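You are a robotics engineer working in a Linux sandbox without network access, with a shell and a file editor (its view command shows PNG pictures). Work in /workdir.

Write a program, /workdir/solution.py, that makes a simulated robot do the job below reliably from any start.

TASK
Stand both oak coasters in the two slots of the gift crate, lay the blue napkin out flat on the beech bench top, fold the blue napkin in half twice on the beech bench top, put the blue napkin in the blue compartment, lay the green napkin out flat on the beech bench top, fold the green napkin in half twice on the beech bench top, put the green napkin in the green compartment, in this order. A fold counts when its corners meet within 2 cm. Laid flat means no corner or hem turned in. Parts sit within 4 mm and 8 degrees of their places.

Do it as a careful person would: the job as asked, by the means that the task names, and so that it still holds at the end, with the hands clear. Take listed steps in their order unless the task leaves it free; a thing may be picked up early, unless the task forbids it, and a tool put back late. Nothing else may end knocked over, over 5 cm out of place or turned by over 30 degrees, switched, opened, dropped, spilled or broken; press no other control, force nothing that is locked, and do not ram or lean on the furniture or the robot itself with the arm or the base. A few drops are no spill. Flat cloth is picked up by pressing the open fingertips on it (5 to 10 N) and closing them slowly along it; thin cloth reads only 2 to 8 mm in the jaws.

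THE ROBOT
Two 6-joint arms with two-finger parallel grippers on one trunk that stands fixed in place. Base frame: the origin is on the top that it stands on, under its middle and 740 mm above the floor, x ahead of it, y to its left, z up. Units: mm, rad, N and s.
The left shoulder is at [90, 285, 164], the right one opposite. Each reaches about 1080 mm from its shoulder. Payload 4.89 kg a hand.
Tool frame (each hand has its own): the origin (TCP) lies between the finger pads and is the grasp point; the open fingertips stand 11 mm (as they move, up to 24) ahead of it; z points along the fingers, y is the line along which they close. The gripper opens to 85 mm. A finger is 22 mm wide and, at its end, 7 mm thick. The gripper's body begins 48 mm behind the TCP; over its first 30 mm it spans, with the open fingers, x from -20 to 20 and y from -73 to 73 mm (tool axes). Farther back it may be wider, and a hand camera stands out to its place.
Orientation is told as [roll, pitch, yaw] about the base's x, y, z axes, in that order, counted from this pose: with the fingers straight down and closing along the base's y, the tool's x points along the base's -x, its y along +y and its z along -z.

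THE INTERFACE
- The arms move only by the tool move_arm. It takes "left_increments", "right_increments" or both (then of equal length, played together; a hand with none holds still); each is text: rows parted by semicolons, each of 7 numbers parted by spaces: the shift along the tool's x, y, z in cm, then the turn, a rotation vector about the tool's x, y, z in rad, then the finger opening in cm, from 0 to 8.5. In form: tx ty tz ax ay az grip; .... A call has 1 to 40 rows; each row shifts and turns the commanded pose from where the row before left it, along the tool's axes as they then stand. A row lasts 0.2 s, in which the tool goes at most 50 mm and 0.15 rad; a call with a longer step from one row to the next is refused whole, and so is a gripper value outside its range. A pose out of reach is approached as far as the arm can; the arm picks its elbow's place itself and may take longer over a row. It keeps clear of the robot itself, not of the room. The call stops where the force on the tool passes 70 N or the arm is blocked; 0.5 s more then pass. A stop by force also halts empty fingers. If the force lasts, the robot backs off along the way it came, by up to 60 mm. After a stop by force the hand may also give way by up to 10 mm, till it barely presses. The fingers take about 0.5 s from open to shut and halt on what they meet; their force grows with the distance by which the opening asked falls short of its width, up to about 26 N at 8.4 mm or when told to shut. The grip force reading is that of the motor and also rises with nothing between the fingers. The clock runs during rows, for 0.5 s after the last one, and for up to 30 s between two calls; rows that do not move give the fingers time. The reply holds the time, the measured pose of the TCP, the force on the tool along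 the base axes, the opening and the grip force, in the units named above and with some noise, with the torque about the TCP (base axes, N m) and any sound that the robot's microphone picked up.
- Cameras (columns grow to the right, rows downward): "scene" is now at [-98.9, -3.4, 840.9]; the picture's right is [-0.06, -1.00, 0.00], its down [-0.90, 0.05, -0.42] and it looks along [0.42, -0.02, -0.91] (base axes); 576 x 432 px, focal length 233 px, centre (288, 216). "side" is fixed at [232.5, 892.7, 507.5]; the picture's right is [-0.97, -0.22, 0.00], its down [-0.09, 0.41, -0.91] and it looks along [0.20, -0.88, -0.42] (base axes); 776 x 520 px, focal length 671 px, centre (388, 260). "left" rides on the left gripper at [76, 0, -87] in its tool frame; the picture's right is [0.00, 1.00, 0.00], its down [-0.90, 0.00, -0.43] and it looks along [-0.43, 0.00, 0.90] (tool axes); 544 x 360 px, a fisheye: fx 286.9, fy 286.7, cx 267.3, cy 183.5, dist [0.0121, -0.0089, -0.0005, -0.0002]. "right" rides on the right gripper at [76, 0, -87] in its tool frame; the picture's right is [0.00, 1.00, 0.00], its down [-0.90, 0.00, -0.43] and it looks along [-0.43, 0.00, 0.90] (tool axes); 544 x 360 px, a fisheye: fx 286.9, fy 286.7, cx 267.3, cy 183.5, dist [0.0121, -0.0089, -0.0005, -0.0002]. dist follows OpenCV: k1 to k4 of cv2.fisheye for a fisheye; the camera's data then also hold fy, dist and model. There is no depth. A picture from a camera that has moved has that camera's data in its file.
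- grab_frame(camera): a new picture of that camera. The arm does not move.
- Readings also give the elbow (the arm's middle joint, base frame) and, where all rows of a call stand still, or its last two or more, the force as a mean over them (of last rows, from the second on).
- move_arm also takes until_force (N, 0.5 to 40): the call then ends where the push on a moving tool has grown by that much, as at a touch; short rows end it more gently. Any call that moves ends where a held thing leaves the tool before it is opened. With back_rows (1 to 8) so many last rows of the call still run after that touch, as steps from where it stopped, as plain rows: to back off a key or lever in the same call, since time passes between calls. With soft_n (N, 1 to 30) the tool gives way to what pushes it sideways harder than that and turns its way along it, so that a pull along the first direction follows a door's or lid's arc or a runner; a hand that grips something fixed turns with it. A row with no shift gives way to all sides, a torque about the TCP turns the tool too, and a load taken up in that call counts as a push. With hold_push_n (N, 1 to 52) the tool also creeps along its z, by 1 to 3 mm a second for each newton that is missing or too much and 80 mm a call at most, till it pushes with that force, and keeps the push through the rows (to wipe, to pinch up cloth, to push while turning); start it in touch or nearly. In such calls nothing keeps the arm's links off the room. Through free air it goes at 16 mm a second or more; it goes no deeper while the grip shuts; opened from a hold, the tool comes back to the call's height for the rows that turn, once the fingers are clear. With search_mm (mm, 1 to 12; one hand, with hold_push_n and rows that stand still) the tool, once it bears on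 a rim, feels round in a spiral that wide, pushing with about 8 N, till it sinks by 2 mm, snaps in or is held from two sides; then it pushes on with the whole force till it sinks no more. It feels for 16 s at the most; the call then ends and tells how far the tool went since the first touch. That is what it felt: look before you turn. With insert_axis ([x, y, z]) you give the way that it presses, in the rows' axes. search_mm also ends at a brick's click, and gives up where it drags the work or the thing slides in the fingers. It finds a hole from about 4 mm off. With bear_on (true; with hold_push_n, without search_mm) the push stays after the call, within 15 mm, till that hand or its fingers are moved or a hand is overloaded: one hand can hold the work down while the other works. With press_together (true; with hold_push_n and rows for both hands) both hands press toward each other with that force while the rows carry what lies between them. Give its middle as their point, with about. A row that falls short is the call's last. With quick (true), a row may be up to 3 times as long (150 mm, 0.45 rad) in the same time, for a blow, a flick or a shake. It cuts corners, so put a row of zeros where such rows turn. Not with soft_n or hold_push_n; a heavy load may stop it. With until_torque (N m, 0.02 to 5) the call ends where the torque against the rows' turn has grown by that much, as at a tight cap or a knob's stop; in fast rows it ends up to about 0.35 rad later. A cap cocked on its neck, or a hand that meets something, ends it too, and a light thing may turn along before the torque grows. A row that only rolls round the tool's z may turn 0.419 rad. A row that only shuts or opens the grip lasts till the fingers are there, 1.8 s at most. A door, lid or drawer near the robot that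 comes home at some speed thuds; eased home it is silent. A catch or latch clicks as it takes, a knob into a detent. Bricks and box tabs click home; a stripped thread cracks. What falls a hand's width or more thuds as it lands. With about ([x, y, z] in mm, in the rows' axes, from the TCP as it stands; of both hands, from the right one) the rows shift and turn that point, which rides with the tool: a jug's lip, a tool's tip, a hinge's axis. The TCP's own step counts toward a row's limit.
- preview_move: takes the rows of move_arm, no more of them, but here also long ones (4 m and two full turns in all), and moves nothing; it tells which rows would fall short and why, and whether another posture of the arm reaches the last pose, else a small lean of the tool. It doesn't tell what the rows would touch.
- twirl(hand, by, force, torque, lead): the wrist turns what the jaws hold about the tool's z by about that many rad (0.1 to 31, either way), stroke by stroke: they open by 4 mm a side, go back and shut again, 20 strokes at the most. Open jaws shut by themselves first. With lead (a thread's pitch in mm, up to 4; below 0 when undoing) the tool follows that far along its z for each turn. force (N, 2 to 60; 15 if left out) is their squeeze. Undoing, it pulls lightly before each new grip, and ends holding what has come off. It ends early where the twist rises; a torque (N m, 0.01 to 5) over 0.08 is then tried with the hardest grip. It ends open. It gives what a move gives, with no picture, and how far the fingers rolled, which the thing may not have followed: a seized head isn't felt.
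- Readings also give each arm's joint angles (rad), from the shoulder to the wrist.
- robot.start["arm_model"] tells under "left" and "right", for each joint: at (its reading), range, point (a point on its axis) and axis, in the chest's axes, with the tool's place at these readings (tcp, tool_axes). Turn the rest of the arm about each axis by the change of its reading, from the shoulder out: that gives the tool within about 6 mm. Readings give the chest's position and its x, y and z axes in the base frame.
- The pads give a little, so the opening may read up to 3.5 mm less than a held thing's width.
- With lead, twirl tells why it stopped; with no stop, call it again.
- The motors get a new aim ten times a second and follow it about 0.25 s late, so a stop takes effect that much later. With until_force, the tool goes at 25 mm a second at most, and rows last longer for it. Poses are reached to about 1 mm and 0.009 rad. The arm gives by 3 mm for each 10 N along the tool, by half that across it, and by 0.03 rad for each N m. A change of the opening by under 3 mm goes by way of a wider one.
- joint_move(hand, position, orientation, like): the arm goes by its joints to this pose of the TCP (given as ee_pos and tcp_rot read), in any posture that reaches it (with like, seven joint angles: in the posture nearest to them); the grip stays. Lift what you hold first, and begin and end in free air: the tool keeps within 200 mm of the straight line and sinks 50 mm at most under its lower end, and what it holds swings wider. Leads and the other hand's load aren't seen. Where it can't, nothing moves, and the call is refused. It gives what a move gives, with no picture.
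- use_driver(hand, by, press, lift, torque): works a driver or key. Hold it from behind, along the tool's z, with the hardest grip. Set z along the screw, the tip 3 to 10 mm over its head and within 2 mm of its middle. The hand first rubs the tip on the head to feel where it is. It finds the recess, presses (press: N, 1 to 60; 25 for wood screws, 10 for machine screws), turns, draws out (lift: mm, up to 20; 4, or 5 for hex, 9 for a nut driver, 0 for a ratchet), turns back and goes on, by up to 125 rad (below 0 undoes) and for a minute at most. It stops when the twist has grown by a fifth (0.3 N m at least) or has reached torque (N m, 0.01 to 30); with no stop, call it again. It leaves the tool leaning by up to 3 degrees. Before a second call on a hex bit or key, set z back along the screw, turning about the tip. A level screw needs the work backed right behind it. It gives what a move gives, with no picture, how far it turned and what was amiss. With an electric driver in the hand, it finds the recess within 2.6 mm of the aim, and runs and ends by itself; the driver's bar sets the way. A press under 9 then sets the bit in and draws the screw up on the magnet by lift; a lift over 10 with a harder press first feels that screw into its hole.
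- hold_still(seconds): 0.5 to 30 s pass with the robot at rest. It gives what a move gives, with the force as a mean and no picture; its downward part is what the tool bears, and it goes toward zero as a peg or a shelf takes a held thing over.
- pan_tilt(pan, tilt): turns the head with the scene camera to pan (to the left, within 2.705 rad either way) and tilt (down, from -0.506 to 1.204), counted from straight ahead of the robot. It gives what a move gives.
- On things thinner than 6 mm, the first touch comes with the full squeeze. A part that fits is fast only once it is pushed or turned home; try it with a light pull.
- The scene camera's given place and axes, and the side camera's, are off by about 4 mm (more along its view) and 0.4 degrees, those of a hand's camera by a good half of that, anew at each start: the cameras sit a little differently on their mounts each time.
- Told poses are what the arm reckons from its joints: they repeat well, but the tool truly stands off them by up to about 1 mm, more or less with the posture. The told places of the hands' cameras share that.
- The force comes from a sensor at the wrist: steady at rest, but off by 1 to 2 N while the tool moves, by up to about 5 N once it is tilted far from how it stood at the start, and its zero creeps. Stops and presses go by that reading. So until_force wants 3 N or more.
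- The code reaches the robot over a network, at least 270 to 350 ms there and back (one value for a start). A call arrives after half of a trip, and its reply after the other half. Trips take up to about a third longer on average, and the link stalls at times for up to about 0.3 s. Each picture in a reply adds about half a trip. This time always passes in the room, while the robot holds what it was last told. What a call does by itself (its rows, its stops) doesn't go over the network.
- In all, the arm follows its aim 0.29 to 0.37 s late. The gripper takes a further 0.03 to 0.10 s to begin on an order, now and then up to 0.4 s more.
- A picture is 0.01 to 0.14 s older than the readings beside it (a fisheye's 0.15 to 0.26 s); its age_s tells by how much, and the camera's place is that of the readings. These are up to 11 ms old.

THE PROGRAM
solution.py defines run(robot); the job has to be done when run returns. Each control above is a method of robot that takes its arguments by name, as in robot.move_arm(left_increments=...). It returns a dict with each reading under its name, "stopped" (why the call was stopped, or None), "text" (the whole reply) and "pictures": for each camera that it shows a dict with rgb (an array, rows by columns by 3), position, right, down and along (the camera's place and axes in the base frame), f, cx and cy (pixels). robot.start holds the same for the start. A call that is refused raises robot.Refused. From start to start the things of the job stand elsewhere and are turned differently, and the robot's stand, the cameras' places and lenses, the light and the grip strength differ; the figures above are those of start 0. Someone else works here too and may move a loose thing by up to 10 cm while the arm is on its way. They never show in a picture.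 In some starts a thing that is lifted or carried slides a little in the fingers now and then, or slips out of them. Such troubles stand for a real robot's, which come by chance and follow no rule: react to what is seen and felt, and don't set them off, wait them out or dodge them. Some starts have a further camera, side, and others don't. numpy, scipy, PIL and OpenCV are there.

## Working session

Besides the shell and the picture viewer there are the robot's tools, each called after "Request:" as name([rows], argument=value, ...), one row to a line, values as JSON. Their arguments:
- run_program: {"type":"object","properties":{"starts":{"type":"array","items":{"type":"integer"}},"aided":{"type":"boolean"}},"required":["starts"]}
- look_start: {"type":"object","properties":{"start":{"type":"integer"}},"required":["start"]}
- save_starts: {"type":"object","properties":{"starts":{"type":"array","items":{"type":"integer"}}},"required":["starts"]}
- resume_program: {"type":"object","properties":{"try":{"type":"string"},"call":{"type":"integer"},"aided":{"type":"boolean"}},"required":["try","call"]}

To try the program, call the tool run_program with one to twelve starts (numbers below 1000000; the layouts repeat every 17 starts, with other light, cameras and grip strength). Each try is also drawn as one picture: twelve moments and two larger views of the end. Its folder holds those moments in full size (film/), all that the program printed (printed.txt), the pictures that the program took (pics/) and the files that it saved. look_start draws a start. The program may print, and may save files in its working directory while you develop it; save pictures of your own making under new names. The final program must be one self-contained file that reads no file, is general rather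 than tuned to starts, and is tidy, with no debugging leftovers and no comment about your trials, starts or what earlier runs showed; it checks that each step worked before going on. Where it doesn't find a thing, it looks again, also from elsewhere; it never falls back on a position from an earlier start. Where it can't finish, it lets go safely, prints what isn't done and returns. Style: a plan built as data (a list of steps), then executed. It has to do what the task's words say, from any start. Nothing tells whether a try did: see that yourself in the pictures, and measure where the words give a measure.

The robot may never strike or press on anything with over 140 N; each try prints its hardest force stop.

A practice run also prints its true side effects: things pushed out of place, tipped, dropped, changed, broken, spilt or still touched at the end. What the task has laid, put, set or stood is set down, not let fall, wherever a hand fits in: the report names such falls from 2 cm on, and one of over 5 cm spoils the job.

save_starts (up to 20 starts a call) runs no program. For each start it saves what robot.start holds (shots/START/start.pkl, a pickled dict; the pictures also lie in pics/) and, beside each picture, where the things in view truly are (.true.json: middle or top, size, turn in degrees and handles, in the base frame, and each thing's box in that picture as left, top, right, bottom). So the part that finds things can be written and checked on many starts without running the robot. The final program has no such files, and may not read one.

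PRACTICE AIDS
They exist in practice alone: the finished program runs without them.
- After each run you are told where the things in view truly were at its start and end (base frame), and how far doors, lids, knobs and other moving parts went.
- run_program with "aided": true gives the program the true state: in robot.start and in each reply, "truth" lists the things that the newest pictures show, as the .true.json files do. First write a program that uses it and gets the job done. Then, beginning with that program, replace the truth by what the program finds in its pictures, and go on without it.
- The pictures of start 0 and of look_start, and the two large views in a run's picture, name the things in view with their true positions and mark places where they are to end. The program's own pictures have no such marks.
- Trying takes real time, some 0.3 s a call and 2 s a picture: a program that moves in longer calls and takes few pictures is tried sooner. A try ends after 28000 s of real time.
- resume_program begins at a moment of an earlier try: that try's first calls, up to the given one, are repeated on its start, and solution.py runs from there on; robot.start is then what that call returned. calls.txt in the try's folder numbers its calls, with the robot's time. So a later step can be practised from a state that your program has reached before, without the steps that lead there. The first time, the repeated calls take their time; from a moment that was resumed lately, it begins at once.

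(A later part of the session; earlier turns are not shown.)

```bash
cd /workdir; cat runs/051_*/log.txt | cut -c1-100
```

```text
STOP stopped in row 16 (right hand): the force on the tool passed its limit at 70 N (the readings ar
0 STOPPED dt 3.9 | z24.9 o0.0 f-0 | z26.0 o0.0 f2
STOP stopped in row 16 (left hand): the force on the tool passed its limit at 70 N (the readings are
0 STOPPED dt 4.0 | z25.5 o4.2 f-0 | z25.8 o0.4 f2
STOP stopped in row 16 (left hand): the force on the tool passed its limit at 70 N (the readings are
0 STOPPED dt 4.0 | z24.7 o0.0 f0 | z25.8 o0.0 f8
0 end dt 4.5 | z25.1 o0.0 f8 | z25.7 o0.0 f9
STOP stopped in row 12 (right hand): the force on the tool passed its limit at 70 N (the readings ar
0 STOPPED dt 3.2 | z25.5 o19.4 f0 | z26.1 o20.5 f1
STOP stopped in row 14 (left hand): the force on the tool passed its limit at 70 N (the readings are
0 STOPPED dt 3.6 | z25.5 o9.9 f-0 | z26.1 o8.0 f1
STOP stopped in row 15 (left hand): the force on the tool passed its limit at 70 N (the readings are
0 STOPPED dt 3.7 | z26.0 o5.3 f-1 | z25.9 o5.7 f3
STOP stopped in row 12 (left hand): the force on the tool passed its limit at 70 N (the readings are
1 STOPPED dt 3.1 | z25.0 o19.4 f2 | z25.9 o19.4 f1
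STOP stopped in row 17 (left hand): the force on the tool passed its limit at 70 N (the readings are
1 STOPPED dt 4.1 | z25.1 o0.0 f1 | z27.6 o0.0 f3
STOP stopped in row 17 (left hand): the force on the tool passed its limit at 70 N (the readings are
1 STOPPED dt 4.3 | z24.8 o0.0 f2 | z25.7 o0.0 f1
STOP stopped in row 16 (right hand): the force on the tool passed its limit at 70 N (the readings ar
1 STOPPED dt 3.9 | z24.9 o0.0 f1 | z26.0 o4.7 f2
1 end dt 4.6 | z24.7 o0.0 f8 | z25.6 o0.0 f8
STOP stopped in row 18 (left hand): the force on the tool passed its limit at 70 N (the readings are
1 STOPPED dt 4.6 | z25.0 o0.0 f19 | z25.6 o0.0 f3
STOP stopped in row 15 (left hand): the force on the tool passed its limit at 70 N (the readings are
1 STOPPED dt 3.8 | z25.2 o4.0 f0 | z26.1 o4.0 f1
2 end dt 4.6 | z23.7 o0.0 f5 | z23.8 o0.0 f8
2 end dt 4.6 | z23.3 o0.0 f8 | z24.2 o0.4 f8
2 end dt 4.5 | z23.5 o0.0 f8 | z24.1 o0.0 f8
2 end dt 4.5 | z23.6 o0.0 f8 | z24.1 o0.0 f7
2 end dt 4.5 | z23.4 o0.0 f8 | z24.1 o0.0 f10
2 end dt 4.5 | z23.5 o0.0 f8 | z24.1 o0.0 f10
2 end dt 4.5 | z23.6 o0.0 f6 | z24.1 o0.0 f7
3 half dt 3.1 | z25.7 o15.6 f7 | z25.8 o16.0 f7
STOP stopped in row 2 (left hand): the force on the tool passed its limit at 70 N (the readings are 
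3 STOPPED dt 1.4 | z25.6 o0.0 f1 | z25.7 o0.0 f-0
STOP stopped in row 11 (left hand): the force on the tool passed its limit at 70 N (the readings are
3 STOPPED dt 3.0 | z25.5 o15.6 f5 | z26.0 o14.8 f1
STOP stopped in row 11 (right hand): the force on the tool passed its limit at 70 N (the readings ar
3 STOPPED dt 3.4 | z26.3 o16.0 f2 | z26.5 o16.3 f-0
STOP stopped in row 11 (right hand): the force on the tool passed its limit at 70 N (the readings ar
3 STOPPED dt 3.1 | z25.8 o15.6 f2 | z25.8 o18.9 f0
STOP stopped in row 11 (left hand): the force on the tool passed its limit at 70 N (the readings are
3 STOPPED dt 3.4 | z25.7 o15.6 f1 | z26.0 o15.6 f1
3 half dt 3.8 | z26.0 o16.0 f8 | z25.9 o15.1 f11
STOP stopped in row 2 (right hand): the force on the tool passed its limit at 70 N (the readings are
3 STOPPED dt 1.3 | z25.4 o0.0 f5 | z25.6 o0.0 f1
STOP stopped in row 11 (left hand): the force on the tool passed its limit at 70 N (the readings are
3 STOPPED dt 3.3 | z25.9 o16.0 f2 | z26.1 o7.7 f4
STOP stopped in row 11 (left hand): the force on the tool passed its limit at 70 N (the readings are
4 STOPPED dt 2.9 | z24.9 o0.0 f0 | z25.9 o0.0 f2
STOP stopped in row 11 (left hand): the force on the tool passed its limit at 70 N (the readings are
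4 STOPPED dt 2.9 | z25.2 o2.0 f-1 | z25.9 o0.0 f1
STOP stopped in row 12 (right hand): the force on the tool passed its limit at 70 N (the readings ar
4 STOPPED dt 3.2 | z25.5 o0.0 f0 | z26.9 o0.0 f2
STOP stopped in row 9 (right hand): the force on the tool passed its limit at 70 N (the readings are
4 STOPPED dt 2.7 | z24.5 o29.2 f6 | z26.1 o19.6 f9
STOP stopped in row 11 (left hand): the force on the tool passed its limit at 70 N (the readings are
4 STOPPED dt 3.0 | z25.0 o0.0 f-0 | z26.2 o0.0 f0
STOP stopped in row 9 (left hand): the force on the tool passed its limit at 70 N (the readings are 
4 STOPPED dt 2.7 | z25.1 o20.0 f4 | z26.1 o18.8 f1
STOP stopped in row 11 (right hand): the force on the tool passed its limit at 70 N (the readings ar
4 STOPPED dt 2.9 | z25.0 o0.0 f6 | z29.1 o0.0 f3
STOP stopped in row 19 (right hand): the force on the tool passed its limit at 70 N (the readings ar
5 STOPPED dt 4.6 | z25.3 o10.5 f1 | z28.3 o2.8 f3
STOP stopped in row 22 (left hand): the force on the tool passed its limit at 70 N (the readings are
5 STOPPED dt 5.1 | z25.2 o0.0 f2 | z25.6 o0.0 f5
STOP stopped in row 19 (right hand): the force on the tool passed its limit at 70 N (the readings ar
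5 STOPPED dt 4.6 | z25.2 o6.5 f1 | z27.0 o3.5 f2
5 end dt 5.4 | z24.6 o0.0 f8 | z25.9 o0.0 f7
STOP stopped in row 17 (right hand): the force on the tool passed its limit at 70 N (the readings ar
5 STOPPED dt 4.1 | z24.8 o0.5 f1 | z26.0 o12.8 f0
STOP stopped in row 18 (right hand): the force on the tool passed its limit at 70 N (the readings ar
5 STOPPED dt 4.3 | z25.3 o10.5 f2 | z26.3 o9.2 f1
STOP stopped in row 19 (right hand): the force on the tool passed its limit at 70 N (the readings ar
5 STOPPED dt 4.7 | z25.1 o4.0 f4 | z25.9 o3.5 f1
```

```bash
cd /workdir; ls; wc -l src/*.py; cat src/napkin.py
```

```text
exp
pics
runs
shots
solution.py
src
src_old
start0
tools
view
  115 src/bench.py
  114 src/coasters.py
   51 src/dev.py
    9 src/devrun.py
  168 src/geo.py
   38 src/kin.py
  178 src/motion.py
  588 src/napkin.py
   68 src/plan.py
  230 src/sight.py
 1559 total
from bench import *  #src
# ---------------------------------------------------------------- handling cloth

CLOTH_HOLD = 0.3  # the least opening that tells of cloth in the jaws
HEM_DEPTH = 32.0  # how far from a hem it is pinched, so that both fingers land on the cloth
BITE = 43.0  # how much of a folded napkin's edge is pinched, so that all its layers are held

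# A place to pinch: the point between the fingertips, the way into the cloth, the tool's yaw and how it leans aside.
Grip = namedtuple("Grip", "point inward yaw splay", defaults=[np.zeros(2)])


def fingers_at(grip, shift, height, opening, lean=np.zeros(2)):
    """The pose with the fingertips over a grip's point plus a shift, their lowest edge at height, leaning that way."""
    axes = turned(grip.yaw)
    for way in (grip.splay, lean):
        axes = Rotation.from_rotvec(np.cross(UP, np.r_[way, 0])).as_matrix() @ axes
    height += np.abs(axes[2, :2]) @ [11, opening / 2 + 7]
    return Pose(np.r_[grip.point + shift, height] - axes[:, 2] * tip_ahead(opening), axes, opening)


def pressing_rows(poses):
    """Rows that change only the opening take seconds each; a slight shift along the fingers' edge keeps them short."""
    return [pose.but(by=pose.axes[:, 0] * 0.6 * (i % 2)) for i, pose in enumerate(poses)]


def hem_grips(a, b):
    """Grips for both hands near the ends of the hem from a to b, which has the cloth on its left; the nearer first."""
    along = unit(b - a)
    inward, yaw = left_of(along), nearest_angle(bearing(along), 0, np.pi)
    ends = sorted([a + 20 * along + HEM_DEPTH * inward, b - 20 * along + HEM_DEPTH * inward], key=lambda end: end @ heading(yaw))
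    return {hand: Grip(end, inward, yaw) for hand, end in zip(HANDS if yaw < 0 else HANDS[::-1], ends)}


class ClothMoves:
    """The ways in which the hands pick cloth up, carry it and lay it down."""

    def __init__(self, bench):
        self.bench, self.arms = bench, bench.arms

    def grips_now(self, hands, inward):
        aim = self.arms.aim
        return {hand: Grip(aim[hand].fingertips()[:2], inward, aim[hand].yaw(hand)) for hand in hands}

    def press_through(self, legs, press):
        """Goes through the legs, a row each, with the fingertips pressed on the bench."""
        self.arms.play({hand: pressing_rows([leg[hand] for leg in legs]) for hand in legs[0]}, hold_push_n=press)

    def pinch(self, grips, opening=40.0, press=7.0, level=0.0, clear=14.0, slide=0.0, drop=0.0):
        """Presses the open fingertips on the cloth and shuts them; with slide 1, the inner one keeps its place."""
        arms = self.arms

        def at(height, gap=opening):
            lean = drop / (max(gap, 12) + 7)
            return {hand: fingers_at(grip, grip.inward * slide * (opening - gap) / 2, height, gap, -grip.inward * lean)
                    for hand, grip in grips.items()}

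        arms.route(at(125), at(level + 4 + clear))
        arms.move(at(level + 4), step=5, until_force=8)
        short = max(arms.aim[hand].pos[2] - pose.pos[2] for hand, pose in at(level + 4).items())
        gaps = [opening] * 7 + list(np.linspace(opening, 0, 9)) + [0, 0]
        self.press_through([at(level + 4 + short, gap) for gap in gaps], press)
        say(arms, "pinched", COLOUR[0], grips)  #dev
        arms.holding = {hand: CLOTH_HOLD for hand in grips if arms.opening(hand) > CLOTH_HOLD}
        return len(arms.holding) == len(grips)

    def unpinch(self, grips, opening=44.0, slide=0.0, level=0.0, drop=0.0):
        """Presses the fingertips down and opens them, which draws the cloth between them flat."""
        def at(gap):
            lean = drop / (max(gap, 30) + 7)
            return {hand: fingers_at(grip, -grip.inward * slide * gap / 2, level + 4, gap, grip.inward * lean)
                    for hand, grip in grips.items()}

        self.arms.holding.clear()
        self.arms.move(at(0), step=8)
        self.press_through([at(gap) for gap in [0] * 5 + list(np.linspace(0, opening, 12)) + [opening] * 2], 4)
        say(self.arms, "unpinched", COLOUR[0], grips)  #dev
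        self.lift_off(grips)

    def stroke_out(self, hand, grip, reach):
        """Pins the cloth with one finger and sweeps the other one out over a corner that is turned in."""
        self.arms.route({hand: fingers_at(grip, 0, 130, 0), OTHER[hand]: parked(OTHER[hand])}, {hand: fingers_at(grip, 0, 25, 0)})
        self.unpinch({hand: grip}, reach, slide=1.0, drop=0.8)

    def lift_off(self, hands):
        aim = self.arms.aim
        self.arms.move({hand: aim[hand].but(by=15 * UP) for hand in hands}, step=5)
        self.arms.route({hand: aim[hand].but(z=130) for hand in hands})

    def stretch(self, left, right, skew):
        """Presses a hand on each of two opposite hems and draws them apart, and askew, till the cloth between lies smooth."""
        out, slack = unit(left - right), max(SIDE - length(left - right), 0)
        cramped = [max(290 - length(point - ARM_BASE[hand]), 0) for hand, point in zip(HANDS, (left, right))]
        lean = out * (cramped[1] - cramped[0]) / 220
        grips = {"left": Grip(left - 4 * out, -out, bearing(-out), lean),
                 "right": Grip(right + 4 * out, out, bearing(out), lean)}
        pull = out * (slack / 2 + 5) + skew / 2

        def at(part, height):
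            return {hand: fingers_at(grip, OUTWARD[hand] * pull * part, height, 50) for hand, grip in grips.items()}

        self.arms.route(at(0, 110), at(0, 25))
        self.arms.move(at(0, 4), step=7)
        self.press_through([at(part, 4) for part in np.clip(np.arange(-5, 10) / 7, 0, 1)], 5)
        self.lift_off(HANDS)

    def release(self, hands, way):
        """Lets go, and strokes the cloth that stood in the jaws down along way with the trailing finger."""
        grips = self.grips_now(hands, -way)

        def at(gone, height, gap):
            return {hand: fingers_at(grip, way * gone, height, gap) for hand, grip in grips.items()}

        self.arms.holding.clear()
        self.arms.move(at(1, 8, 12), at(2, 8, 24), at(4, 7, 32), at(14, 5, 32), at(35, 4, 32), at(33, 30, 32), step=9)
        self.arms.route(at(10, 110, 50))

    def draw_taut(self, most):
        """Moves the hands apart till the cloth between them pulls."""
        aim = self.arms.aim
        out = unit((aim["left"].pos - aim["right"].pos) * [1, 1, 0])
        self.arms.move({hand: aim[hand].but(by=out * OUTWARD[hand] * most / 2) for hand in HANDS}, step=3, until_force=3)
        say(self.arms, "taut", COLOUR[0])  #dev

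    def hang(self, holder):
        """Holds the napkin up in front of the other hand."""
        arms, taker = self.arms, OTHER[holder]
        middle = mid_yaw(holder, hang_pose(holder).pos)
        high = hang_pose(holder, np.clip(arms.aim[holder].yaw(holder), middle - 2.7, middle + 2.7))
        arms.route({holder: arms.aim[holder].but(z=380)}, {holder: high, taker: halfway(taker)}, {taker: lookout(taker)})

    def scan(self, holder, colour):
        """Turns the hanging napkin before the other hand's camera; gives the points of its body."""
        arms, taker = self.arms, OTHER[holder]
        first = arms.aim[holder].yaw(holder)
        way = 1.0 if first < mid_yaw(holder, arms.aim[holder].pos) else -1.0
        shots = []
        for k in range(6):
            arms.route({holder: hang_pose(holder, first + way * k * np.pi / 6)})
            view, hold = self.bench.look(taker), arms.measured(holder)
            shots.append((view, silhouette(view, self.bench.backdrops[taker], colour),
                          hold.pos - TIP * UP, hold.yaw(holder)))
        return carve(shots)

    def take_hem(self, holder, body, face):
        """The other hand takes the hanging napkin by a hem, on the side that brings this face of it underneath."""
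        arms, taker, bite = self.arms, OTHER[holder], 25.0
        low = body[:, 2].min()
        tip = body[body[:, 2] < low + 6]
        tip = tip[np.linalg.norm(tip - tip[tip[:, 2].argmin()], axis=1) < 25].mean(0)[:2]

        def layer(rise):
            flat = body[np.abs(body[:, 2] - low - rise) < 4.5, :2]
            return flat[np.linalg.norm(flat - tip, axis=1) < 1.2 * rise + 15]

        rise = float(np.clip(-low - 205, 50, 80))
        cut, spine = layer(rise), tip * (1 + rise / low)
        if not len(cut) or not len(layer(40)):
            return False
        look = lookout(taker)
        ahead, axis = heading(look.yaw(taker)), fit_line(layer(40))[1]
        middle, now = mid_yaw(holder, arms.aim[holder].pos), arms.aim[holder].yaw(holder)
        options = []
        for out in (axis, -axis):
            reach = (cut - spine) @ out
            edge = cut[reach > reach.max() - bite].mean(0)
            edge += out * (reach.max() - 4 - (edge - spine) @ out)
            yaw = nearest_angle(bearing(-ahead) - bearing(out), middle)
            cost = abs(yaw - now) * 4 - min(reach.max(), 65) - 100 * OUTWARD[taker] * cross(out, face)
            cost += 1000 * (abs(yaw - middle) > 2.9)
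            options.append((cost, yaw, edge - out * bite))
        _, yaw, spot = min(options, key=lambda option: option[0])
        log("take: length %.0f" % -low, "tip", tip, "spot", spot, "costs", [round(o[0]) for o in options], "cross %.2f" % cross(axis, face))  #dev
        hold = hang_pose(holder, yaw)
        target = hold.fingertips() + spin(yaw) @ np.r_[spot, low + rise]
        grip = Pose(target - look.axes[:, 2] * (TIP - 4), look.axes, OPEN)
        ready = grip.but(by=-np.r_[ahead, 0] * ((grip.pos - look.pos)[:2] @ ahead))
        arms.route({holder: hold, taker: ready})
        arms.route({taker: grip}, step=25)
        arms.move({taker: grip.but(grip=0)})
        say(arms, "taken", COLOUR[0])  #dev
        if arms.opening(taker) > CLOTH_HOLD:
            arms.holding[taker] = CLOTH_HOLD
        else:
            arms.route({taker: look})
        return taker in arms.holding

    def spread_and_lay(self, holder):
        """Brings both hands level, draws the napkin taut and drags it on to the bench, toward the robot."""
        arms, taker, way = self.arms, OTHER[holder], heading(np.pi)
        span = length(arms.aim[holder].fingertips() - arms.aim[taker].fingertips()) - 30
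        places = {hand: [372, 20 * OUTWARD[holder] + span / 2 * OUTWARD[hand], 320] for hand in HANDS}
        yaws = {taker: -np.pi / 2 * OUTWARD[taker]}
        swung = arms.aim[holder].yaw(holder) + yaws[taker] - lookout(taker).yaw(taker)
        middle = mid_yaw(holder, places[holder])
        yaws[holder] = np.clip(swung, middle - 2.5, middle + 2.5)
        arms.route({hand: Pose(places[hand], turned(yaws[hand]), 0) for hand in HANDS}, step=35, turn=0.12)
        self.draw_taut(90)
        grips = self.grips_now(HANDS, -way)

        def at(gone, height):
            return {hand: fingers_at(grip, way * gone, height, 0) for hand, grip in grips.items()}

        arms.route(at(0, 225), step=35)
        arms.move(at(12, 200), at(65, 180), at(210, 35), at(235, 8), step=18)
        self.release(HANDS, way)
        return way

    def lay_by_hem(self, grips):
        """Lifts the napkin by the hem that is pinched and drags it on to the bench, along the crate."""
        arms = self.arms
        near, far = grips.values()
        middle, half = (near.point + far.point) / 2, length(far.point - near.point) / 2 - 4
        way = np.array([0.0, np.sign(cross(near.inward, heading(near.yaw)))])
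        goal = np.array([WORK_SPOT[0] - 3, -155 * way[1]])

        def swung(part, z):
            frame = Place(middle + (goal - middle) * part ** np.array([0.6, 2.0]), near.yaw * (1 - part))
            return {hand: Pose([*frame.at([x, 0]), z], turned(frame.yaw), 0) for hand, x in zip(grips, (-half, half))}

        arms.route(swung(0, 250), step=35)
        arms.move(*[swung(part, 265) for part in ramp(max(abs(near.yaw) / 0.13, length(goal - middle) / 25, 7))])
        self.draw_taut(30)
        taut = self.grips_now(HANDS, -way)

        def at(gone, height):
            return {hand: fingers_at(grip, way * gone, height, 0) for hand, grip in taut.items()}

        arms.move(at(0, 223), at(30, 203), at(110, 173), at(280, 40), at(298, 30), at(288, 4), step=16)
        say(arms, "down", COLOUR[0])  #dev
        self.unpinch(self.grips_now(HANDS, -way), slide=1.0)
        return way

    def drape(self, grips, path, level, lean):
        """Lays what hangs from the grips down along a path of (way gone, height, share of the lean); lets go."""
        def at(gone, height, share=1.0, gap=0.0):
            return {hand: fingers_at(grip, grip.inward * gone, level + height, gap, grip.inward * lean * share)
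                    for hand, grip in grips.items()}

        self.arms.route(at(*path[0]), step=20)
        say(self.arms, "lifted", COLOUR[0], grips)  #dev
        self.arms.move(*[at(*point) for point in path[1:]], at(0, 4.5), step=12)
        say(self.arms, "down", COLOUR[0], grips)  #dev
        self.arms.holding.clear()
        self.arms.move(at(1, 4, gap=12), at(3, 4, gap=24), at(3 + 40 * lean, 30, gap=28), step=8)
        self.arms.route(at(3 + 55 * lean, 125, 0, 40))

    def halve(self, grips, way):
        """Lifts the line that halves the napkin and lays both halves down together, dragging them that way."""
        self.arms.route({hand: fingers_at(grip, 0, 135, 0) for hand, grip in grips.items()}, step=20)
        near, far = grips.values()
        half = np.array([length(far.point - near.point) / 2, 0])
        ends = {hand: Grip(WORK_SPOT + 42 * way + out, way, 0.0) for hand, out in zip(grips, (-half, half))}
        self.drape(ends, [(-205, 140, 0), (-195, 114, 0), (-110, 88, 0.33), (-30, 25, 1)], 0.0, 0.5)

    def turn_over(self, starts, ends):
        """Carries the pinched end of a napkin over to its other end and lets go."""
        def at(part, height, lean=0.0, gap=0.0, beyond=0.0):
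            blend = {hand: Grip(*[a + (b - a) * part for a, b in zip(starts[hand], ends[hand])]) for hand in starts}
            return {hand: fingers_at(grip, grip.inward * beyond, height, gap, grip.inward * lean) for hand, grip in blend.items()}

        lean, land = VAR["lean2"], VAR["land"]
        self.arms.move(at(0.1, 25), at(0.35, 58), step=12)
        tell(self.arms, "raised", list(starts)[:1])  #dev
        self.arms.move(at(0.6, 62, lean / 3), at(0.88, 34, lean), at(1, land, lean), step=12)
        tell(self.arms, "landed", list(starts)[:1])  #dev
        self.arms.holding.clear()
        self.arms.move(at(1, land + 2, lean, 8), at(1, land + 4, lean, 18), at(1, land + 36, lean, 18, 36 * lean), step=6)
        self.arms.route({hand: self.arms.aim[hand].but(z=130) for hand in starts})

    def carry(self, hand, start, end, path, level):
< truncated lines 294-345 >
...blank(mask, self.bench.compartment(self.colour), (COMPARTMENT + 4,) * 2, [RIM_TOP], zoom=2)
        found = [outline for outline in patches(view, mask, self.colour, 3.0)
                 if 60 < outline.middle[0] < 720 and abs(outline.middle[1] - self.bench.crate.middle[1]) < 600
                 and min(length(outline.middle - base) for base in ARM_BASE.values()) > 170]
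        return max(found, key=lambda outline: outline.depth(spot), default=None)

    def look_round(self, spot):
        for _ in range(3):
            outline = self.look_at(spot)
            if outline is None or length(outline.middle - spot) < 50:
                break
            spot = outline.middle
        return outline

    def find(self):
        beside = np.array([0, 280 * OUTWARD[self.side]])
        outline = self.look_round(WORK_SPOT if self.handled else self.bench.crate.at(beside))
        if outline is None:
            crate = self.bench.look_at_crate()
            outline = self.bench.contents(self.colour)
            for spot in (crate.at(beside), WORK_SPOT, crate.middle, crate.at(-beside)):
                outline = outline or self.look_round(spot)
        if outline is None:
            raise Trouble(f"the {self.colour} napkin is not to be seen")
        return outline

    def seen(self):
        if self.outline is None:
            COLOUR[0] = self.colour + " napkin"  #dev
            self.outline = self.find()
            q = self.outline.quad()  #dev
            say(self.arms, "seen area %.2f quad %s sides %s dents %s" % (self.outline.area / SIDE ** 2, q.round().astype(int).tolist(), side_lengths(q).round(), self.outline.dents(q).round()), COLOUR[0], [])  #dev
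        return self.outline

    def take_in_hand(self):
        """The outline to work by, which is out of date from then on."""
        outline, self.outline = self.seen(), None
        return outline

    def have_room(self, grips, opening=40.0):
        return all(self.bench.has_room(hand, grip.point, grip.yaw, opening) for hand, grip in grips.items())

    def pinch(self, grips, **options):
        """Pinches with each hand, or else smooths the pleats out again."""
        if not self.moves.pinch(grips, **options):
            self.misses += [grip.point for grip in grips.values()]
            self.moves.unpinch(grips)
            raise Trouble("the pinch did not catch the cloth")
        self.handled, self.stretches, self.strokes, self.misses = True, 0, 0, []

    def missed_near(self, point):
        return sum(length(point - miss) < 20 for miss in self.misses)

    # laying it out

    def best_tip(self, outline):
        """The hand and the grip for the most corner-like tip of the outline, or else for any part of the cloth."""
        places = [(corner.doubt + rank, corner.tip + corner.inward * inset, corner.inward, bearing(corner.inward) + turn)
                  for corner in outline.corners() for rank, inset, turn in ((0, 16, np.pi / 2), (0.7, 22, 0))]
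        inside = grid(*[np.arange(low, high, 15.0) for low, high in zip(outline.points.min(0), outline.points.max(0))])
        places += [(30 - outline.depth(point) / 5, point, unit(outline.middle - point), self.bench.crate.yaw + turn)
                   for point in inside.reshape(-1, 2) if outline.depth(point) > 6 for turn in (0, np.pi / 2)]
        options = []
        for cost, point, inward, across in places:
            for hand in HANDS:
                middle = mid_yaw(hand, point)
                for yaw in nearest_angle(across + np.array([0, np.pi]), middle):
                    worry = 10 * self.missed_near(point) + abs(yaw - middle) / 20 - OUTWARD[hand] * point[1] / 1000
                    options.append((cost + worry, hand, Grip(point, inward, yaw)))
        for _, hand, grip in sorted(options, key=lambda option: option[0]):
            if OUTWARD[hand] * grip.point[1] > -160 and self.have_room({hand: grip}):
                log("tip %.1f" % _, hand, grip.point, "yaw %.2f" % grip.yaw)  #dev
                return hand, grip
        raise Trouble(f"there is no room to pinch the {self.colour} napkin")

    def best_hem(self, outline, square):
        """Grips for the stretch of the outline that is most surely a free hem; None if none is sure enough."""
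        if square:
            corners = outline.quad()
            hems = [((dent + abs(SIDE - length(b - a)) / 2) / 5, a, b)
                    for dent, (a, b) in zip(outline.dents(corners), sides(corners))]
        else:
            hems = outline.hems()
        options = []
        for doubt, a, b in hems:
            grips = hem_grips(a, b)
            doubt += (3 if square else 12) * max(cross(self.held_side, unit(b - a)) - 0.5, 0)
            doubt += 4 * sum(self.missed_near(grip.point) for grip in grips.values())
            if doubt < 7.5 and self.have_room(grips):
                options.append((doubt, grips))
        log("hems", [(round(float(d), 1), [g.point.round().tolist() for g in gs.values()]) for d, gs in sorted(options, key=lambda o: o[0])[:2]], "square" * int(square), "lays", self.hem_lays)  #dev
        return min(options, key=lambda option: option[0])[1] if options else None

    def shake_out(self, outline):
        """Hangs the napkin up by a tip, takes a hem with the other hand and lays it down spread between the two."""
        holder, grip = self.best_tip(outline)
        self.arms.route({OTHER[holder]: parked(OTHER[holder])})
        self.pinch({holder: grip}, level=2.0, clear=60.0)
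        self.hem_lays = 0
        self.moves.hang(holder)
        upper_face = heading(bearing(grip.inward) - grip.yaw)
        for _ in range(3):
            body = self.moves.scan(holder, self.colour)
            if len(body) and self.moves.take_hem(holder, body, upper_face):
                self.held_side = self.moves.spread_and_lay(holder)
                return
        raise Trouble("the second hand did not catch the hanging napkin")

    def smooth(self, corners):
        """Stretches the napkin across its near and its far end, and pulls it square as it does so."""
        far_left, near_left, near_right, far_right = facing(corners, heading(np.pi / 2))
        along = unit(far_left + far_right - near_left - near_right)
        skew = along * ((far_right + near_right - far_left - near_left) @ along) / 2
        self.stretches += 1
        log("SMOOTH skew", skew)  #dev
        for part in (0.16, 0.84):
            self.moves.stretch(near_left + (far_left - near_left) * part, near_right + (far_right - near_right) * part, skew * VAR["unshear"])

    def stroke_a_corner(self, outline):
        """Strokes out the corner that is turned in the most; tells whether there was one that a hand could reach."""
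        corners = outline.quad()
        for corner in sorted([corner for corner in corners if outline.depth(corner) < -7], key=outline.depth):
            inward = unit(corners.mean(0) - corner)
            depth = float(np.clip(20 - 2 * outline.depth(corner), 45, 95))
            point, reach = corner + inward * depth, min(depth, OPEN)
            middle = point - inward * reach / 2
            for hand in HANDS if point[1] > 0 else HANDS[::-1]:
                yaw = nearest_angle(bearing(inward) + np.pi / 2, mid_yaw(hand, point), np.pi)
                away = middle - ARM_BASE[hand]
                aside = left_of(inward) * np.sign(cross(inward, away)) * np.clip(280 - length(away), 0, 40) * 1.6
                if self.bench.has_room(hand, middle + aside, yaw, reach):
                    log("STROKE", hand, corner, "dent %.0f" % -outline.depth(corner), aside)  #dev
                    self.strokes += 1
                    self.moves.stroke_out(hand, Grip(point, inward, yaw, aside / 220), reach)
                    return True
        return False

    def open_up(self):
        """One round of laying out: smoothing it, laying it by a hem if one lies free, or else shaking it out."""
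        outline = self.take_in_hand()
        corners = outline.quad()
        spans = side_lengths(corners)
        square = outline.area > 0.76 * SIDE ** 2 and spans.min() > SIDE - 65 and spans.max() < SIDE + 20
        if square and self.hem_lays and self.is_squarely_placed(corners):
            if self.stretches and self.strokes < 2 and self.stroke_a_corner(outline):
                return
            if self.stretches < 2:
                return self.smooth(corners)
        grips = self.best_hem(outline, square) if self.hem_lays < 3 else None
        if grips is None:
            return self.shake_out(outline)
        self.pinch(grips)
        self.hem_lays += 1
        self.held_side = self.moves.lay_by_hem(grips)

    def is_squarely_placed(self, corners):
        grips = self.first_fold(corners)
        return abs(grips["left"].yaw) < 0.3 and abs(corners.mean(0)[1]) < 90 and self.have_room(grips)

    def is_flat(self):
        """Whether it lies smooth and square, with no corner or hem turned in."""
        outline = self.seen()
        corners, tips = outline.quad(), outline.tips()
        spans, diagonals = side_lengths(tips), np.linalg.norm(tips[:2] - tips[2:], axis=1)
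        lenience = 3 * (self.stretches > 1)
        log("flat? spans", spans, "diagonals", diagonals)  #dev
        return (self.stretches > 0 and spans.min() > SIDE - 11 - lenience and spans.max() < SIDE + 12
                and np.ptp(diagonals) < 15 + 3 * lenience and outline.area > 0.92 * SIDE ** 2
                and outline.dents(corners).max() < 8 + lenience and self.is_squarely_placed(corners))

    # folding it

    def open_hand(self):
        """The hand on whose side the hems meet in the first fold: the hem by which it was laid down goes underneath."""
        return "right" if self.held_side[1] > 0.5 else "left"

    def first_fold(self, corners):
        """Grips on the line that halves the flat napkin from near to far."""
        a, b, c, d = facing(corners, heading(np.pi / 2))
        near, far, hand = (b + c) / 2, (a + d) / 2, self.open_hand()
        along = unit(far - near)
        way, yaw = -OUTWARD[hand] * left_of(along), bearing(along)
        return {hand: Grip(near + 22 * along, way, yaw), OTHER[hand]: Grip(far - 22 * along, way, yaw)}

    def ends(self, corners):
        """The near and the far end of a napkin that has been folded, each as its open corner and its other one."""
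        far_right, far_left, near_left, near_right = facing(corners, heading(0))
        order = 1 if self.open_hand() == "left" else -1
        return (near_left, near_right)[::order], (far_left, far_right)[::order]

    def end_grips(self, end, depth, aside=0.0, apart=82.0):
        """Grips for both hands, side by side, that lie so far beyond an end; the one at the open corner first."""
        hand, out = self.open_hand(), unit(end[0] - end[1])
        ahead = -OUTWARD[hand] * left_of(out)
        first = end[0] + depth * ahead + (aside - VAR["side"]) * out
        return {hand: Grip(first, ahead, bearing(-out), 0.12 * out),
                OTHER[hand]: Grip(first - apart * out, ahead, bearing(out), -0.22 * out)}

    def fold_once(self):
        grips = self.first_fold(self.take_in_hand().tips())
        self.pinch(grips, opening=39.0, press=9.0)
        self.moves.halve(grips, np.array([0.0, -OUTWARD[self.open_hand()]]))

    def fold_again(self):
        near, far = self.ends(self.take_in_hand().tips())
        opening, depth = VAR["open2"], VAR["flap"] + VAR["open2"]
        log("near", near, "far", far)  #dev
        self.pinch(self.end_grips(near, depth - opening / 2), opening=opening, press=VAR["press2"], level=1.0, slide=1.0)
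        tell(self.arms, "gripped", [self.open_hand()])  #dev
        self.moves.turn_over(self.end_grips(near, depth), self.end_grips(far, VAR["beyond"] - depth, VAR["aside"]))
        self.far_end = far

    def iron(self):
        grips = {hand: grip._replace(inward=-grip.inward) for hand, grip in self.end_grips(self.far_end, -VAR["sweep"]).items()}
        self.arms.route(*[{hand: fingers_at(grip, 0, z, 0) for hand, grip in grips.items()} for z in (130, 30)])
        self.moves.unpinch(grips, min(VAR["sweep"] - 4, OPEN), slide=1.0, level=5.0, drop=VAR["drop_iron"])

    def bend_back(self):
        """Pinches the packet's open end and draws it flat again, which turns standing corners down."""
        far, opening = self.ends(self.take_in_hand().tips())[1], VAR["open3"]
        grips = {hand: grip._replace(inward=-grip.inward) for hand, grip in self.end_grips(far, -VAR["flap3"] - opening / 2).items()}
        self.moves.pinch(grips, opening=opening, press=VAR["press3"], level=3.0, clear=25.0, slide=1.0)
        tell(self.arms, "bent", [self.open_hand()])  #dev
        shut = {hand: grip._replace(point=grip.point + grip.inward * opening / 2) for hand, grip in grips.items()}
        self.moves.unpinch(shut, opening + 8, slide=1.0, level=3.0, drop=VAR["drop3"])

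    def is_halved(self):
        outline = self.seen()
        corners = facing(outline.quad(), heading(-np.pi / 2))
        excess = side_lengths(corners) - np.tile([SIDE, SIDE / 2 - 2], 2)
        return excess.min() > -10 and excess.max() < 11 and outline.dents(corners).max() < 12

    def is_quartered(self):
        outline = self.seen()
        corners = outline.quad()
        excess = side_lengths(corners) - SIDE / 2
        return excess.min() > -8 and excess.max() < 10 and outline.dents(corners).max() < 10

    # putting it away

    def move_packet(self, home, path, level):
        """Takes the folded napkin by its last fold, near the first one, which makes all its layers come along."""
        hand, side = self.side, OUTWARD[self.open_hand()]
        open_corner, closed_corner = self.ends(self.take_in_hand().quad())[0]
        out, inset = unit(open_corner - closed_corner), VAR["inset"]
        inward, opening, yaw = -side * left_of(out), BITE + 10, -OUTWARD[hand] * np.pi / 2
        grip = Grip(closed_corner + inset * out + (BITE - opening / 2) * inward, inward, bearing(inward) + yaw)
        self.arms.route({OTHER[hand]: parked(OTHER[hand])})
        self.pinch({hand: grip}, opening=opening, press=9.0, clear=25.0, slide=1.0, drop=VAR["drop4"])
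        tell(self.arms, "regripped", [hand])  #dev
        end = Grip(home.at([BITE - 70, side * (inset - 62)]), heading(home.yaw), home.yaw + yaw)
        self.moves.carry(hand, grip._replace(point=grip.point + inward * opening / 2), end, path, level)

    def settle(self):
        self.move_packet(Place(WORK_SPOT + [10, 0], 0), [(115, 145), (120, 125), (110, 85), (60, 50), (15, 22)], 0.0)

    def stow(self):
        path = [(165, 225), (165, 160), (160, 115), (80, 90), (35, 48), (10, 22)]
        self.move_packet(self.bench.compartment(self.colour), path, FLOOR_TOP)

    def is_stowed(self):
        """Whether it lies in its compartment, with nothing of it hanging out."""
        self.bench.look_at_crate()
        if self.bench.contents(self.colour) is None:
            return False
        self.outline = None
        return True
```

```bash
cd /workdir; cat src/plan.py src/dev.py src/devrun.py tools/build.py exp/common.py exp/e49.py
```

```text
from coasters import *  #src
from napkin import *  #src
# ---------------------------------------------------------------- the plan

# act is repeated until done tells so, at most tries times. Should ready no longer hold, the plan goes back by so many steps.
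Step = namedtuple("Step", "text act done tries ready back", defaults=[lambda: True, 0])


def make_plan(bench, coasters, moves):
    plan = [Step("find the crate", bench.check_camera, lambda: bench.camera_checked, 3)]
    for name, slot in (("right", -SLOT_Y), ("left", SLOT_Y)):
        plan.append(Step(f"stand a coaster in the {name} slot",
                         partial(coasters.stand, slot), partial(coasters.stands_in, slot), 5))
    plan.append(Step("look the bench over", bench.note_backgrounds, lambda: len(bench.backdrops) == len(HANDS), 3))
    for colour in ("blue", "green"):
        napkin, name = Napkin(moves, colour), f"the {colour} napkin"
        plan += [Step(f"lay {name} out flat", napkin.open_up, napkin.is_flat, 30),
                 Step(f"fold {name} in half", napkin.fold_once, napkin.is_halved, 8, napkin.is_flat, 1),
                 Step(f"fold {name} in half again", napkin.fold_again, napkin.is_quartered, 10, napkin.is_halved, 2),
                 Step(f"put {name} in its compartment", napkin.stow, napkin.is_stowed, 6, napkin.is_quartered, 3)]
    return plan


def let_go(arms, coasters, moves):
    """Sets down whatever is still held and takes both hands aside."""
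    for _ in range(3):
        try:
            coasters.put_back()
            moves.set_down()
            return arms.park()
        except (Trouble, arms.robot.Refused) as trouble:
            print("While letting go:", trouble)
            log("LETGO", trouble)  #dev


def run(robot):
    arms = Arms(robot)
    bench = Bench(arms)
    coasters, moves = Coasters(bench), ClothMoves(bench)
    plan = make_plan(bench, coasters, moves)
    index, tries_left = 0, [step.tries for step in plan]
    index = dev_start(arms, bench, plan)  #dev
    while index < len(plan):
        step = plan[index]
        if arms.reply["t"] > VAR["limit"]: break  #dev
        try:
            if step.done():
                log("DONE", step.text, "t", arms.reply["t"], "call", CALLS[0])  #dev
                index += 1
            elif tries_left[index] <= 0:
                break
            elif not step.ready():
                log("BACK from", step.text, "call", CALLS[0])  #dev
                index -= step.back
            else:
                log("ACT", step.text, "t", arms.reply["t"], "call", CALLS[0])  #dev
                step.act()
                tries_left[index] -= 1
        except (Trouble, robot.Refused) as trouble:
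            print(f"Trouble at '{step.text}': {trouble}")  #final
            log("TROUBLE", step.text, trouble)  #dev
            let_go(arms, coasters, moves)
            tries_left[index] -= 1
            if tries_left[index] < 0:
                break
    let_go(arms, coasters, moves)
    print("Not done: " + "; ".join(step.text for step in plan[index:]) if index < len(plan) else "All done.")
    log("END", index, "t", arms.reply["t"])  #dev
# ---- development helpers (not part of the final program)
import os, time, json, inspect, traceback
from PIL import Image
np.set_printoptions(precision=1, suppress=True, linewidth=250)
NS, CALLS, COLOUR, VAR = [0], [0], ["blue napkin"], {}
def log(*a):
    with open("log.txt", "a") as f: print(*a, file=f)
def things(reply, name): return [t for t in reply.get("truth") or [] if t["name"] == name]
def truth(arms, name):
    return [(np.array(t["own_corners"]).astype(int).tolist(), t["lies_open"], t["top_z"]) if "own_corners" in t else (t["centre"], t.get("yaw"), t.get("tilt")) for t in things(LAST[0] or arms.reply, name)]
LAST = [None]
def say(arms, tag, name, hands=("left", "right")):
    r = arms.reply
    s = " ".join("%s %s o%.1f f%s" % (h[0].upper(), np.round(r[h + "_ee_pos"]).astype(int).tolist(), r[h + "_opening"], np.round(r[h + "_wrist_force"]).astype(int).tolist()) for h in hands)
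    log(tag, "t", r["t"], s, "TRUE", str(truth(arms, name)).replace(" ", ""))
def snap(arms, cam):
    q = arms.robot.grab_frame(camera=cam)
    NS[0] += 1
    os.makedirs("snaps", exist_ok=True)
    base = "snaps/%03d_%s_%s" % (NS[0], inspect.stack()[2].function.replace("_", ""), cam)
    p = q["pictures"][cam]
    Image.fromarray(p["rgb"]).save(base + ".png")
    d = {k: (v.tolist() if hasattr(v, "tolist") else v) for k, v in p.items() if k != "rgb"}
    d["truth"] = q.get("truth"); d["t"] = arms.reply["t"]; d["call"] = CALLS[0]; d["colour"] = COLOUR[0]
    json.dump(d, open(base + ".json", "w"))
    return View(p)
def start_no(): return int(os.getcwd().split("start")[-1].split("_")[0])
class Counting:
    def __init__(self, robot): self._r = robot
    def __getattr__(self, k):
        f = getattr(self._r, k)
        if k not in ("move_arm", "grab_frame", "pan_tilt", "hold_still"): return f
        def g(**kw):
            CALLS[0] += 1
            LAST[0] = f(**kw)
            return LAST[0]
        return g
def shot(arms, tag, cams=("left", "right")):
    for cam in cams:
        q = arms.robot.grab_frame(camera=cam); NS[0] += 1
        base = "snaps/%03d_%s_%s" % (NS[0], tag.replace(" ", ""), cam); p = q["pictures"][cam]
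        os.makedirs("snaps", exist_ok=True); Image.fromarray(p["rgb"]).save(base + ".png")
        d = {k: (v.tolist() if hasattr(v, "tolist") else v) for k, v in p.items() if k != "rgb"}
        d["truth"] = q.get("truth"); d["t"] = arms.reply["t"]; d["call"] = CALLS[0]; d["colour"] = COLOUR[0]
        json.dump(d, open(base + ".json", "w"))
ORDER = [[0, 1, 2, 3]]
def tell(arms, tag, cams=()):
    if VAR.get("shots"): shot(arms, tag, cams)
    t = things(LAST[0] or {}, COLOUR[0])
    c = np.array(t[0]["own_corners"], float)[ORDER[0]] if t else np.zeros((4, 3))
    log("T", tag, str(c.round().astype(int).tolist()).replace(" ", ""), "gap %.0f" % max(length(p - q) for p in c for q in c), "open %.1f %.1f" % (arms.opening("left"), arms.opening("right")))
def dev_start(arms, bench, plan): return 0
plain_run = run
def run(robot):
    st = start_no()
    VAR.update(limit=1100, press2=9.0, end=35.0, pin=[8.0, 14.0][st % 2],
               tips=[[(0, 30, 0.0), (0.7, 40, np.pi / 2)], [(0, 40, np.pi / 2), (0.7, 30, 0.0)], [(0, 16, np.pi / 2), (0.7, 22, 0.0)]][st % 3])
    log(VAR)
    try: plain_run(Counting(robot))
    except Exception: log("CRASH", traceback.format_exc()[-900:]); print("crash")
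import sys,re
# build.py [final] [devrun file]: concatenates src into solution.py
final='final' in sys.argv
extra=[a for a in sys.argv[1:] if a.endswith('.py')]
def source(p): return open('/workdir/exp/common.py').read()+open(extra[0]).read() if p=='devrun' and extra else open('/workdir/src/%s.py'%p).read()
parts=['geo']+([] if final else ['dev'])+['motion','sight','bench','coasters','napkin','plan']
out=[]
for p in parts+([] if final else ['devrun']):
    lines=[]
    for l in source(p).rstrip('\n').split('\n'):
        if l.endswith('#src') or l.endswith('#dev' if final else '#final'): continue
        lines.append(re.sub(r'\s+#final$','',l))
    out.append('\n'.join(lines))
open('/workdir/solution.py','w').write('\n\n\n'.join(out)+'\n')
compile(open('/workdir/solution.py').read(),'solution.py','exec')
print('built',sum(o.count('\n')+3 for o in out),'lines')
def run_no(): return int(os.getcwd().split("/")[-1].split("_")[0])
def true_open(arms):
    t = truth(arms, COLOUR[0]); return t[0][1] if t else 0
def setup(robot, resumed=False):
    arms = Arms(robot); bench = Bench(arms); moves = ClothMoves(bench); coasters = Coasters(bench)
    nap = Napkin(moves, "blue")
    if resumed:
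        LAST[0] = robot.start
        c = things(robot.start, "plywood gift crate")[0]
        bench.crate = Place(c["centre"][:2], 0.0); nap.handled = True
    def act(text, f, look=True):
        log("ACT", text, "napkin t", arms.reply["t"], "call", CALLS[0])
        try: f()
        except (Trouble, robot.Refused) as e:
            log("TROUBLE", e); let_go(arms, coasters, moves)
        nap.outline = None
        if look: nap.seen()
    return arms, bench, moves, nap, act
def true_corners(arms):
    return np.array(things(LAST[0], COLOUR[0])[0]["own_corners"], float)
def peek(arms, holder, tag):
    other = OTHER[holder]; s = OUTWARD[other]; p = arms.aim[holder].fingertips()
    arms.route({other: Pose([p[0] + 70, p[1] + 170 * s, 200], turned(-1.9 * s, -0.6), OPEN)})
    shot(arms, tag, [other])
    arms.route({other: parked(other)})
def gap_now(arms):
    t = things(LAST[0], COLOUR[0])
    if not t: return -1
    c = np.array(t[0]["own_corners"], float); return max(length(p - q) for p in c for q in c)
BASE = dict(shots=True, side=20, open2=40.0, flap=5.0, press2=8.0, lean2=0.3, land=12.0, beyond=0.0, aside=2.0, unshear=0.4,
            sweep=88.0, drop_iron=4.0, open3=40.0, flap3=7.0, press3=6.0, drop3=0.0, inset=25.0, drop4=2.6, extra="settle")
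def order_corners(arms, nap):
    c = true_corners(arms); m = c.mean(0); s = OUTWARD[nap.open_hand()]
    ORDER[0] = sorted(range(4), key=lambda i: (c[i, 0] > m[0], s * c[i, 1] > s * m[1]))
def variant(st, colour="blue"):
    k = st % 12; g = int(colour == "green"); VAR.update(BASE)
    VAR.update([dict(), dict(flap=8.0, press2=10.0)][(k + g) % 2])
    VAR.update([dict(), dict(drop_iron=3.0)][(k // 2 + g) % 2])
    VAR.update([dict(), dict(inset=34.0), dict(extra="bend_back")][(k + g) % 3])
def run(robot):
    st = start_no(); robot = Counting(robot)
    arms = Arms(robot); bench = Bench(arms); moves = ClothMoves(bench); coasters = Coasters(bench)
    def act(nap, text, f, look=True):
        log("ACT", text, "napkin t", arms.reply["t"], "call", CALLS[0]); ok = True
        try: f()
        except (Trouble, robot.Refused) as e:
            log("TROUBLE", e); let_go(arms, coasters, moves); ok = False
        nap.outline = None
        if look: nap.seen()
        return ok
    try:
        variant(st); bench.check_camera(); bench.note_backgrounds()
        for colour in ("blue", "green"):
            variant(st, colour)
            log("VAR", colour, {k: v for k, v in VAR.items() if v != BASE[k]})
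            nap = Napkin(moves, colour); nap.seen(); t0 = arms.reply["t"]
            while arms.reply["t"] < t0 + (250 if colour == "blue" else min(250, 680 - t0)):
                act(nap, "lay", nap.open_up)
                if nap.is_flat(): log("DONE napkin"); break
            if true_open(arms) < 0.85: break
            order_corners(arms, nap); tell(arms, "flat"); log("open hand", nap.open_hand())
            act(nap, "fold", nap.fold_once); tell(arms, "halved"); log("is_halved", nap.is_halved())
            if not 0.42 < true_open(arms) < 0.58: break
            if act(nap, "fold again", nap.fold_again):
                tell(arms, "turned")
                act(nap, "iron", nap.iron); tell(arms, "ironed")
                act(nap, VAR["extra"], getattr(nap, VAR["extra"])); tell(arms, "quartered"); log("is_quartered", nap.is_quartered())
            if not 0.18 < true_open(arms) < 0.36: break
            ok = act(nap, "put", nap.stow, False); done = nap.is_stowed(); tell(arms, "stowed"); log("is_stowed", done)
            if not ok: break
    except Exception: log("CRASH", traceback.format_exc()[-900:]); print("crash")
```

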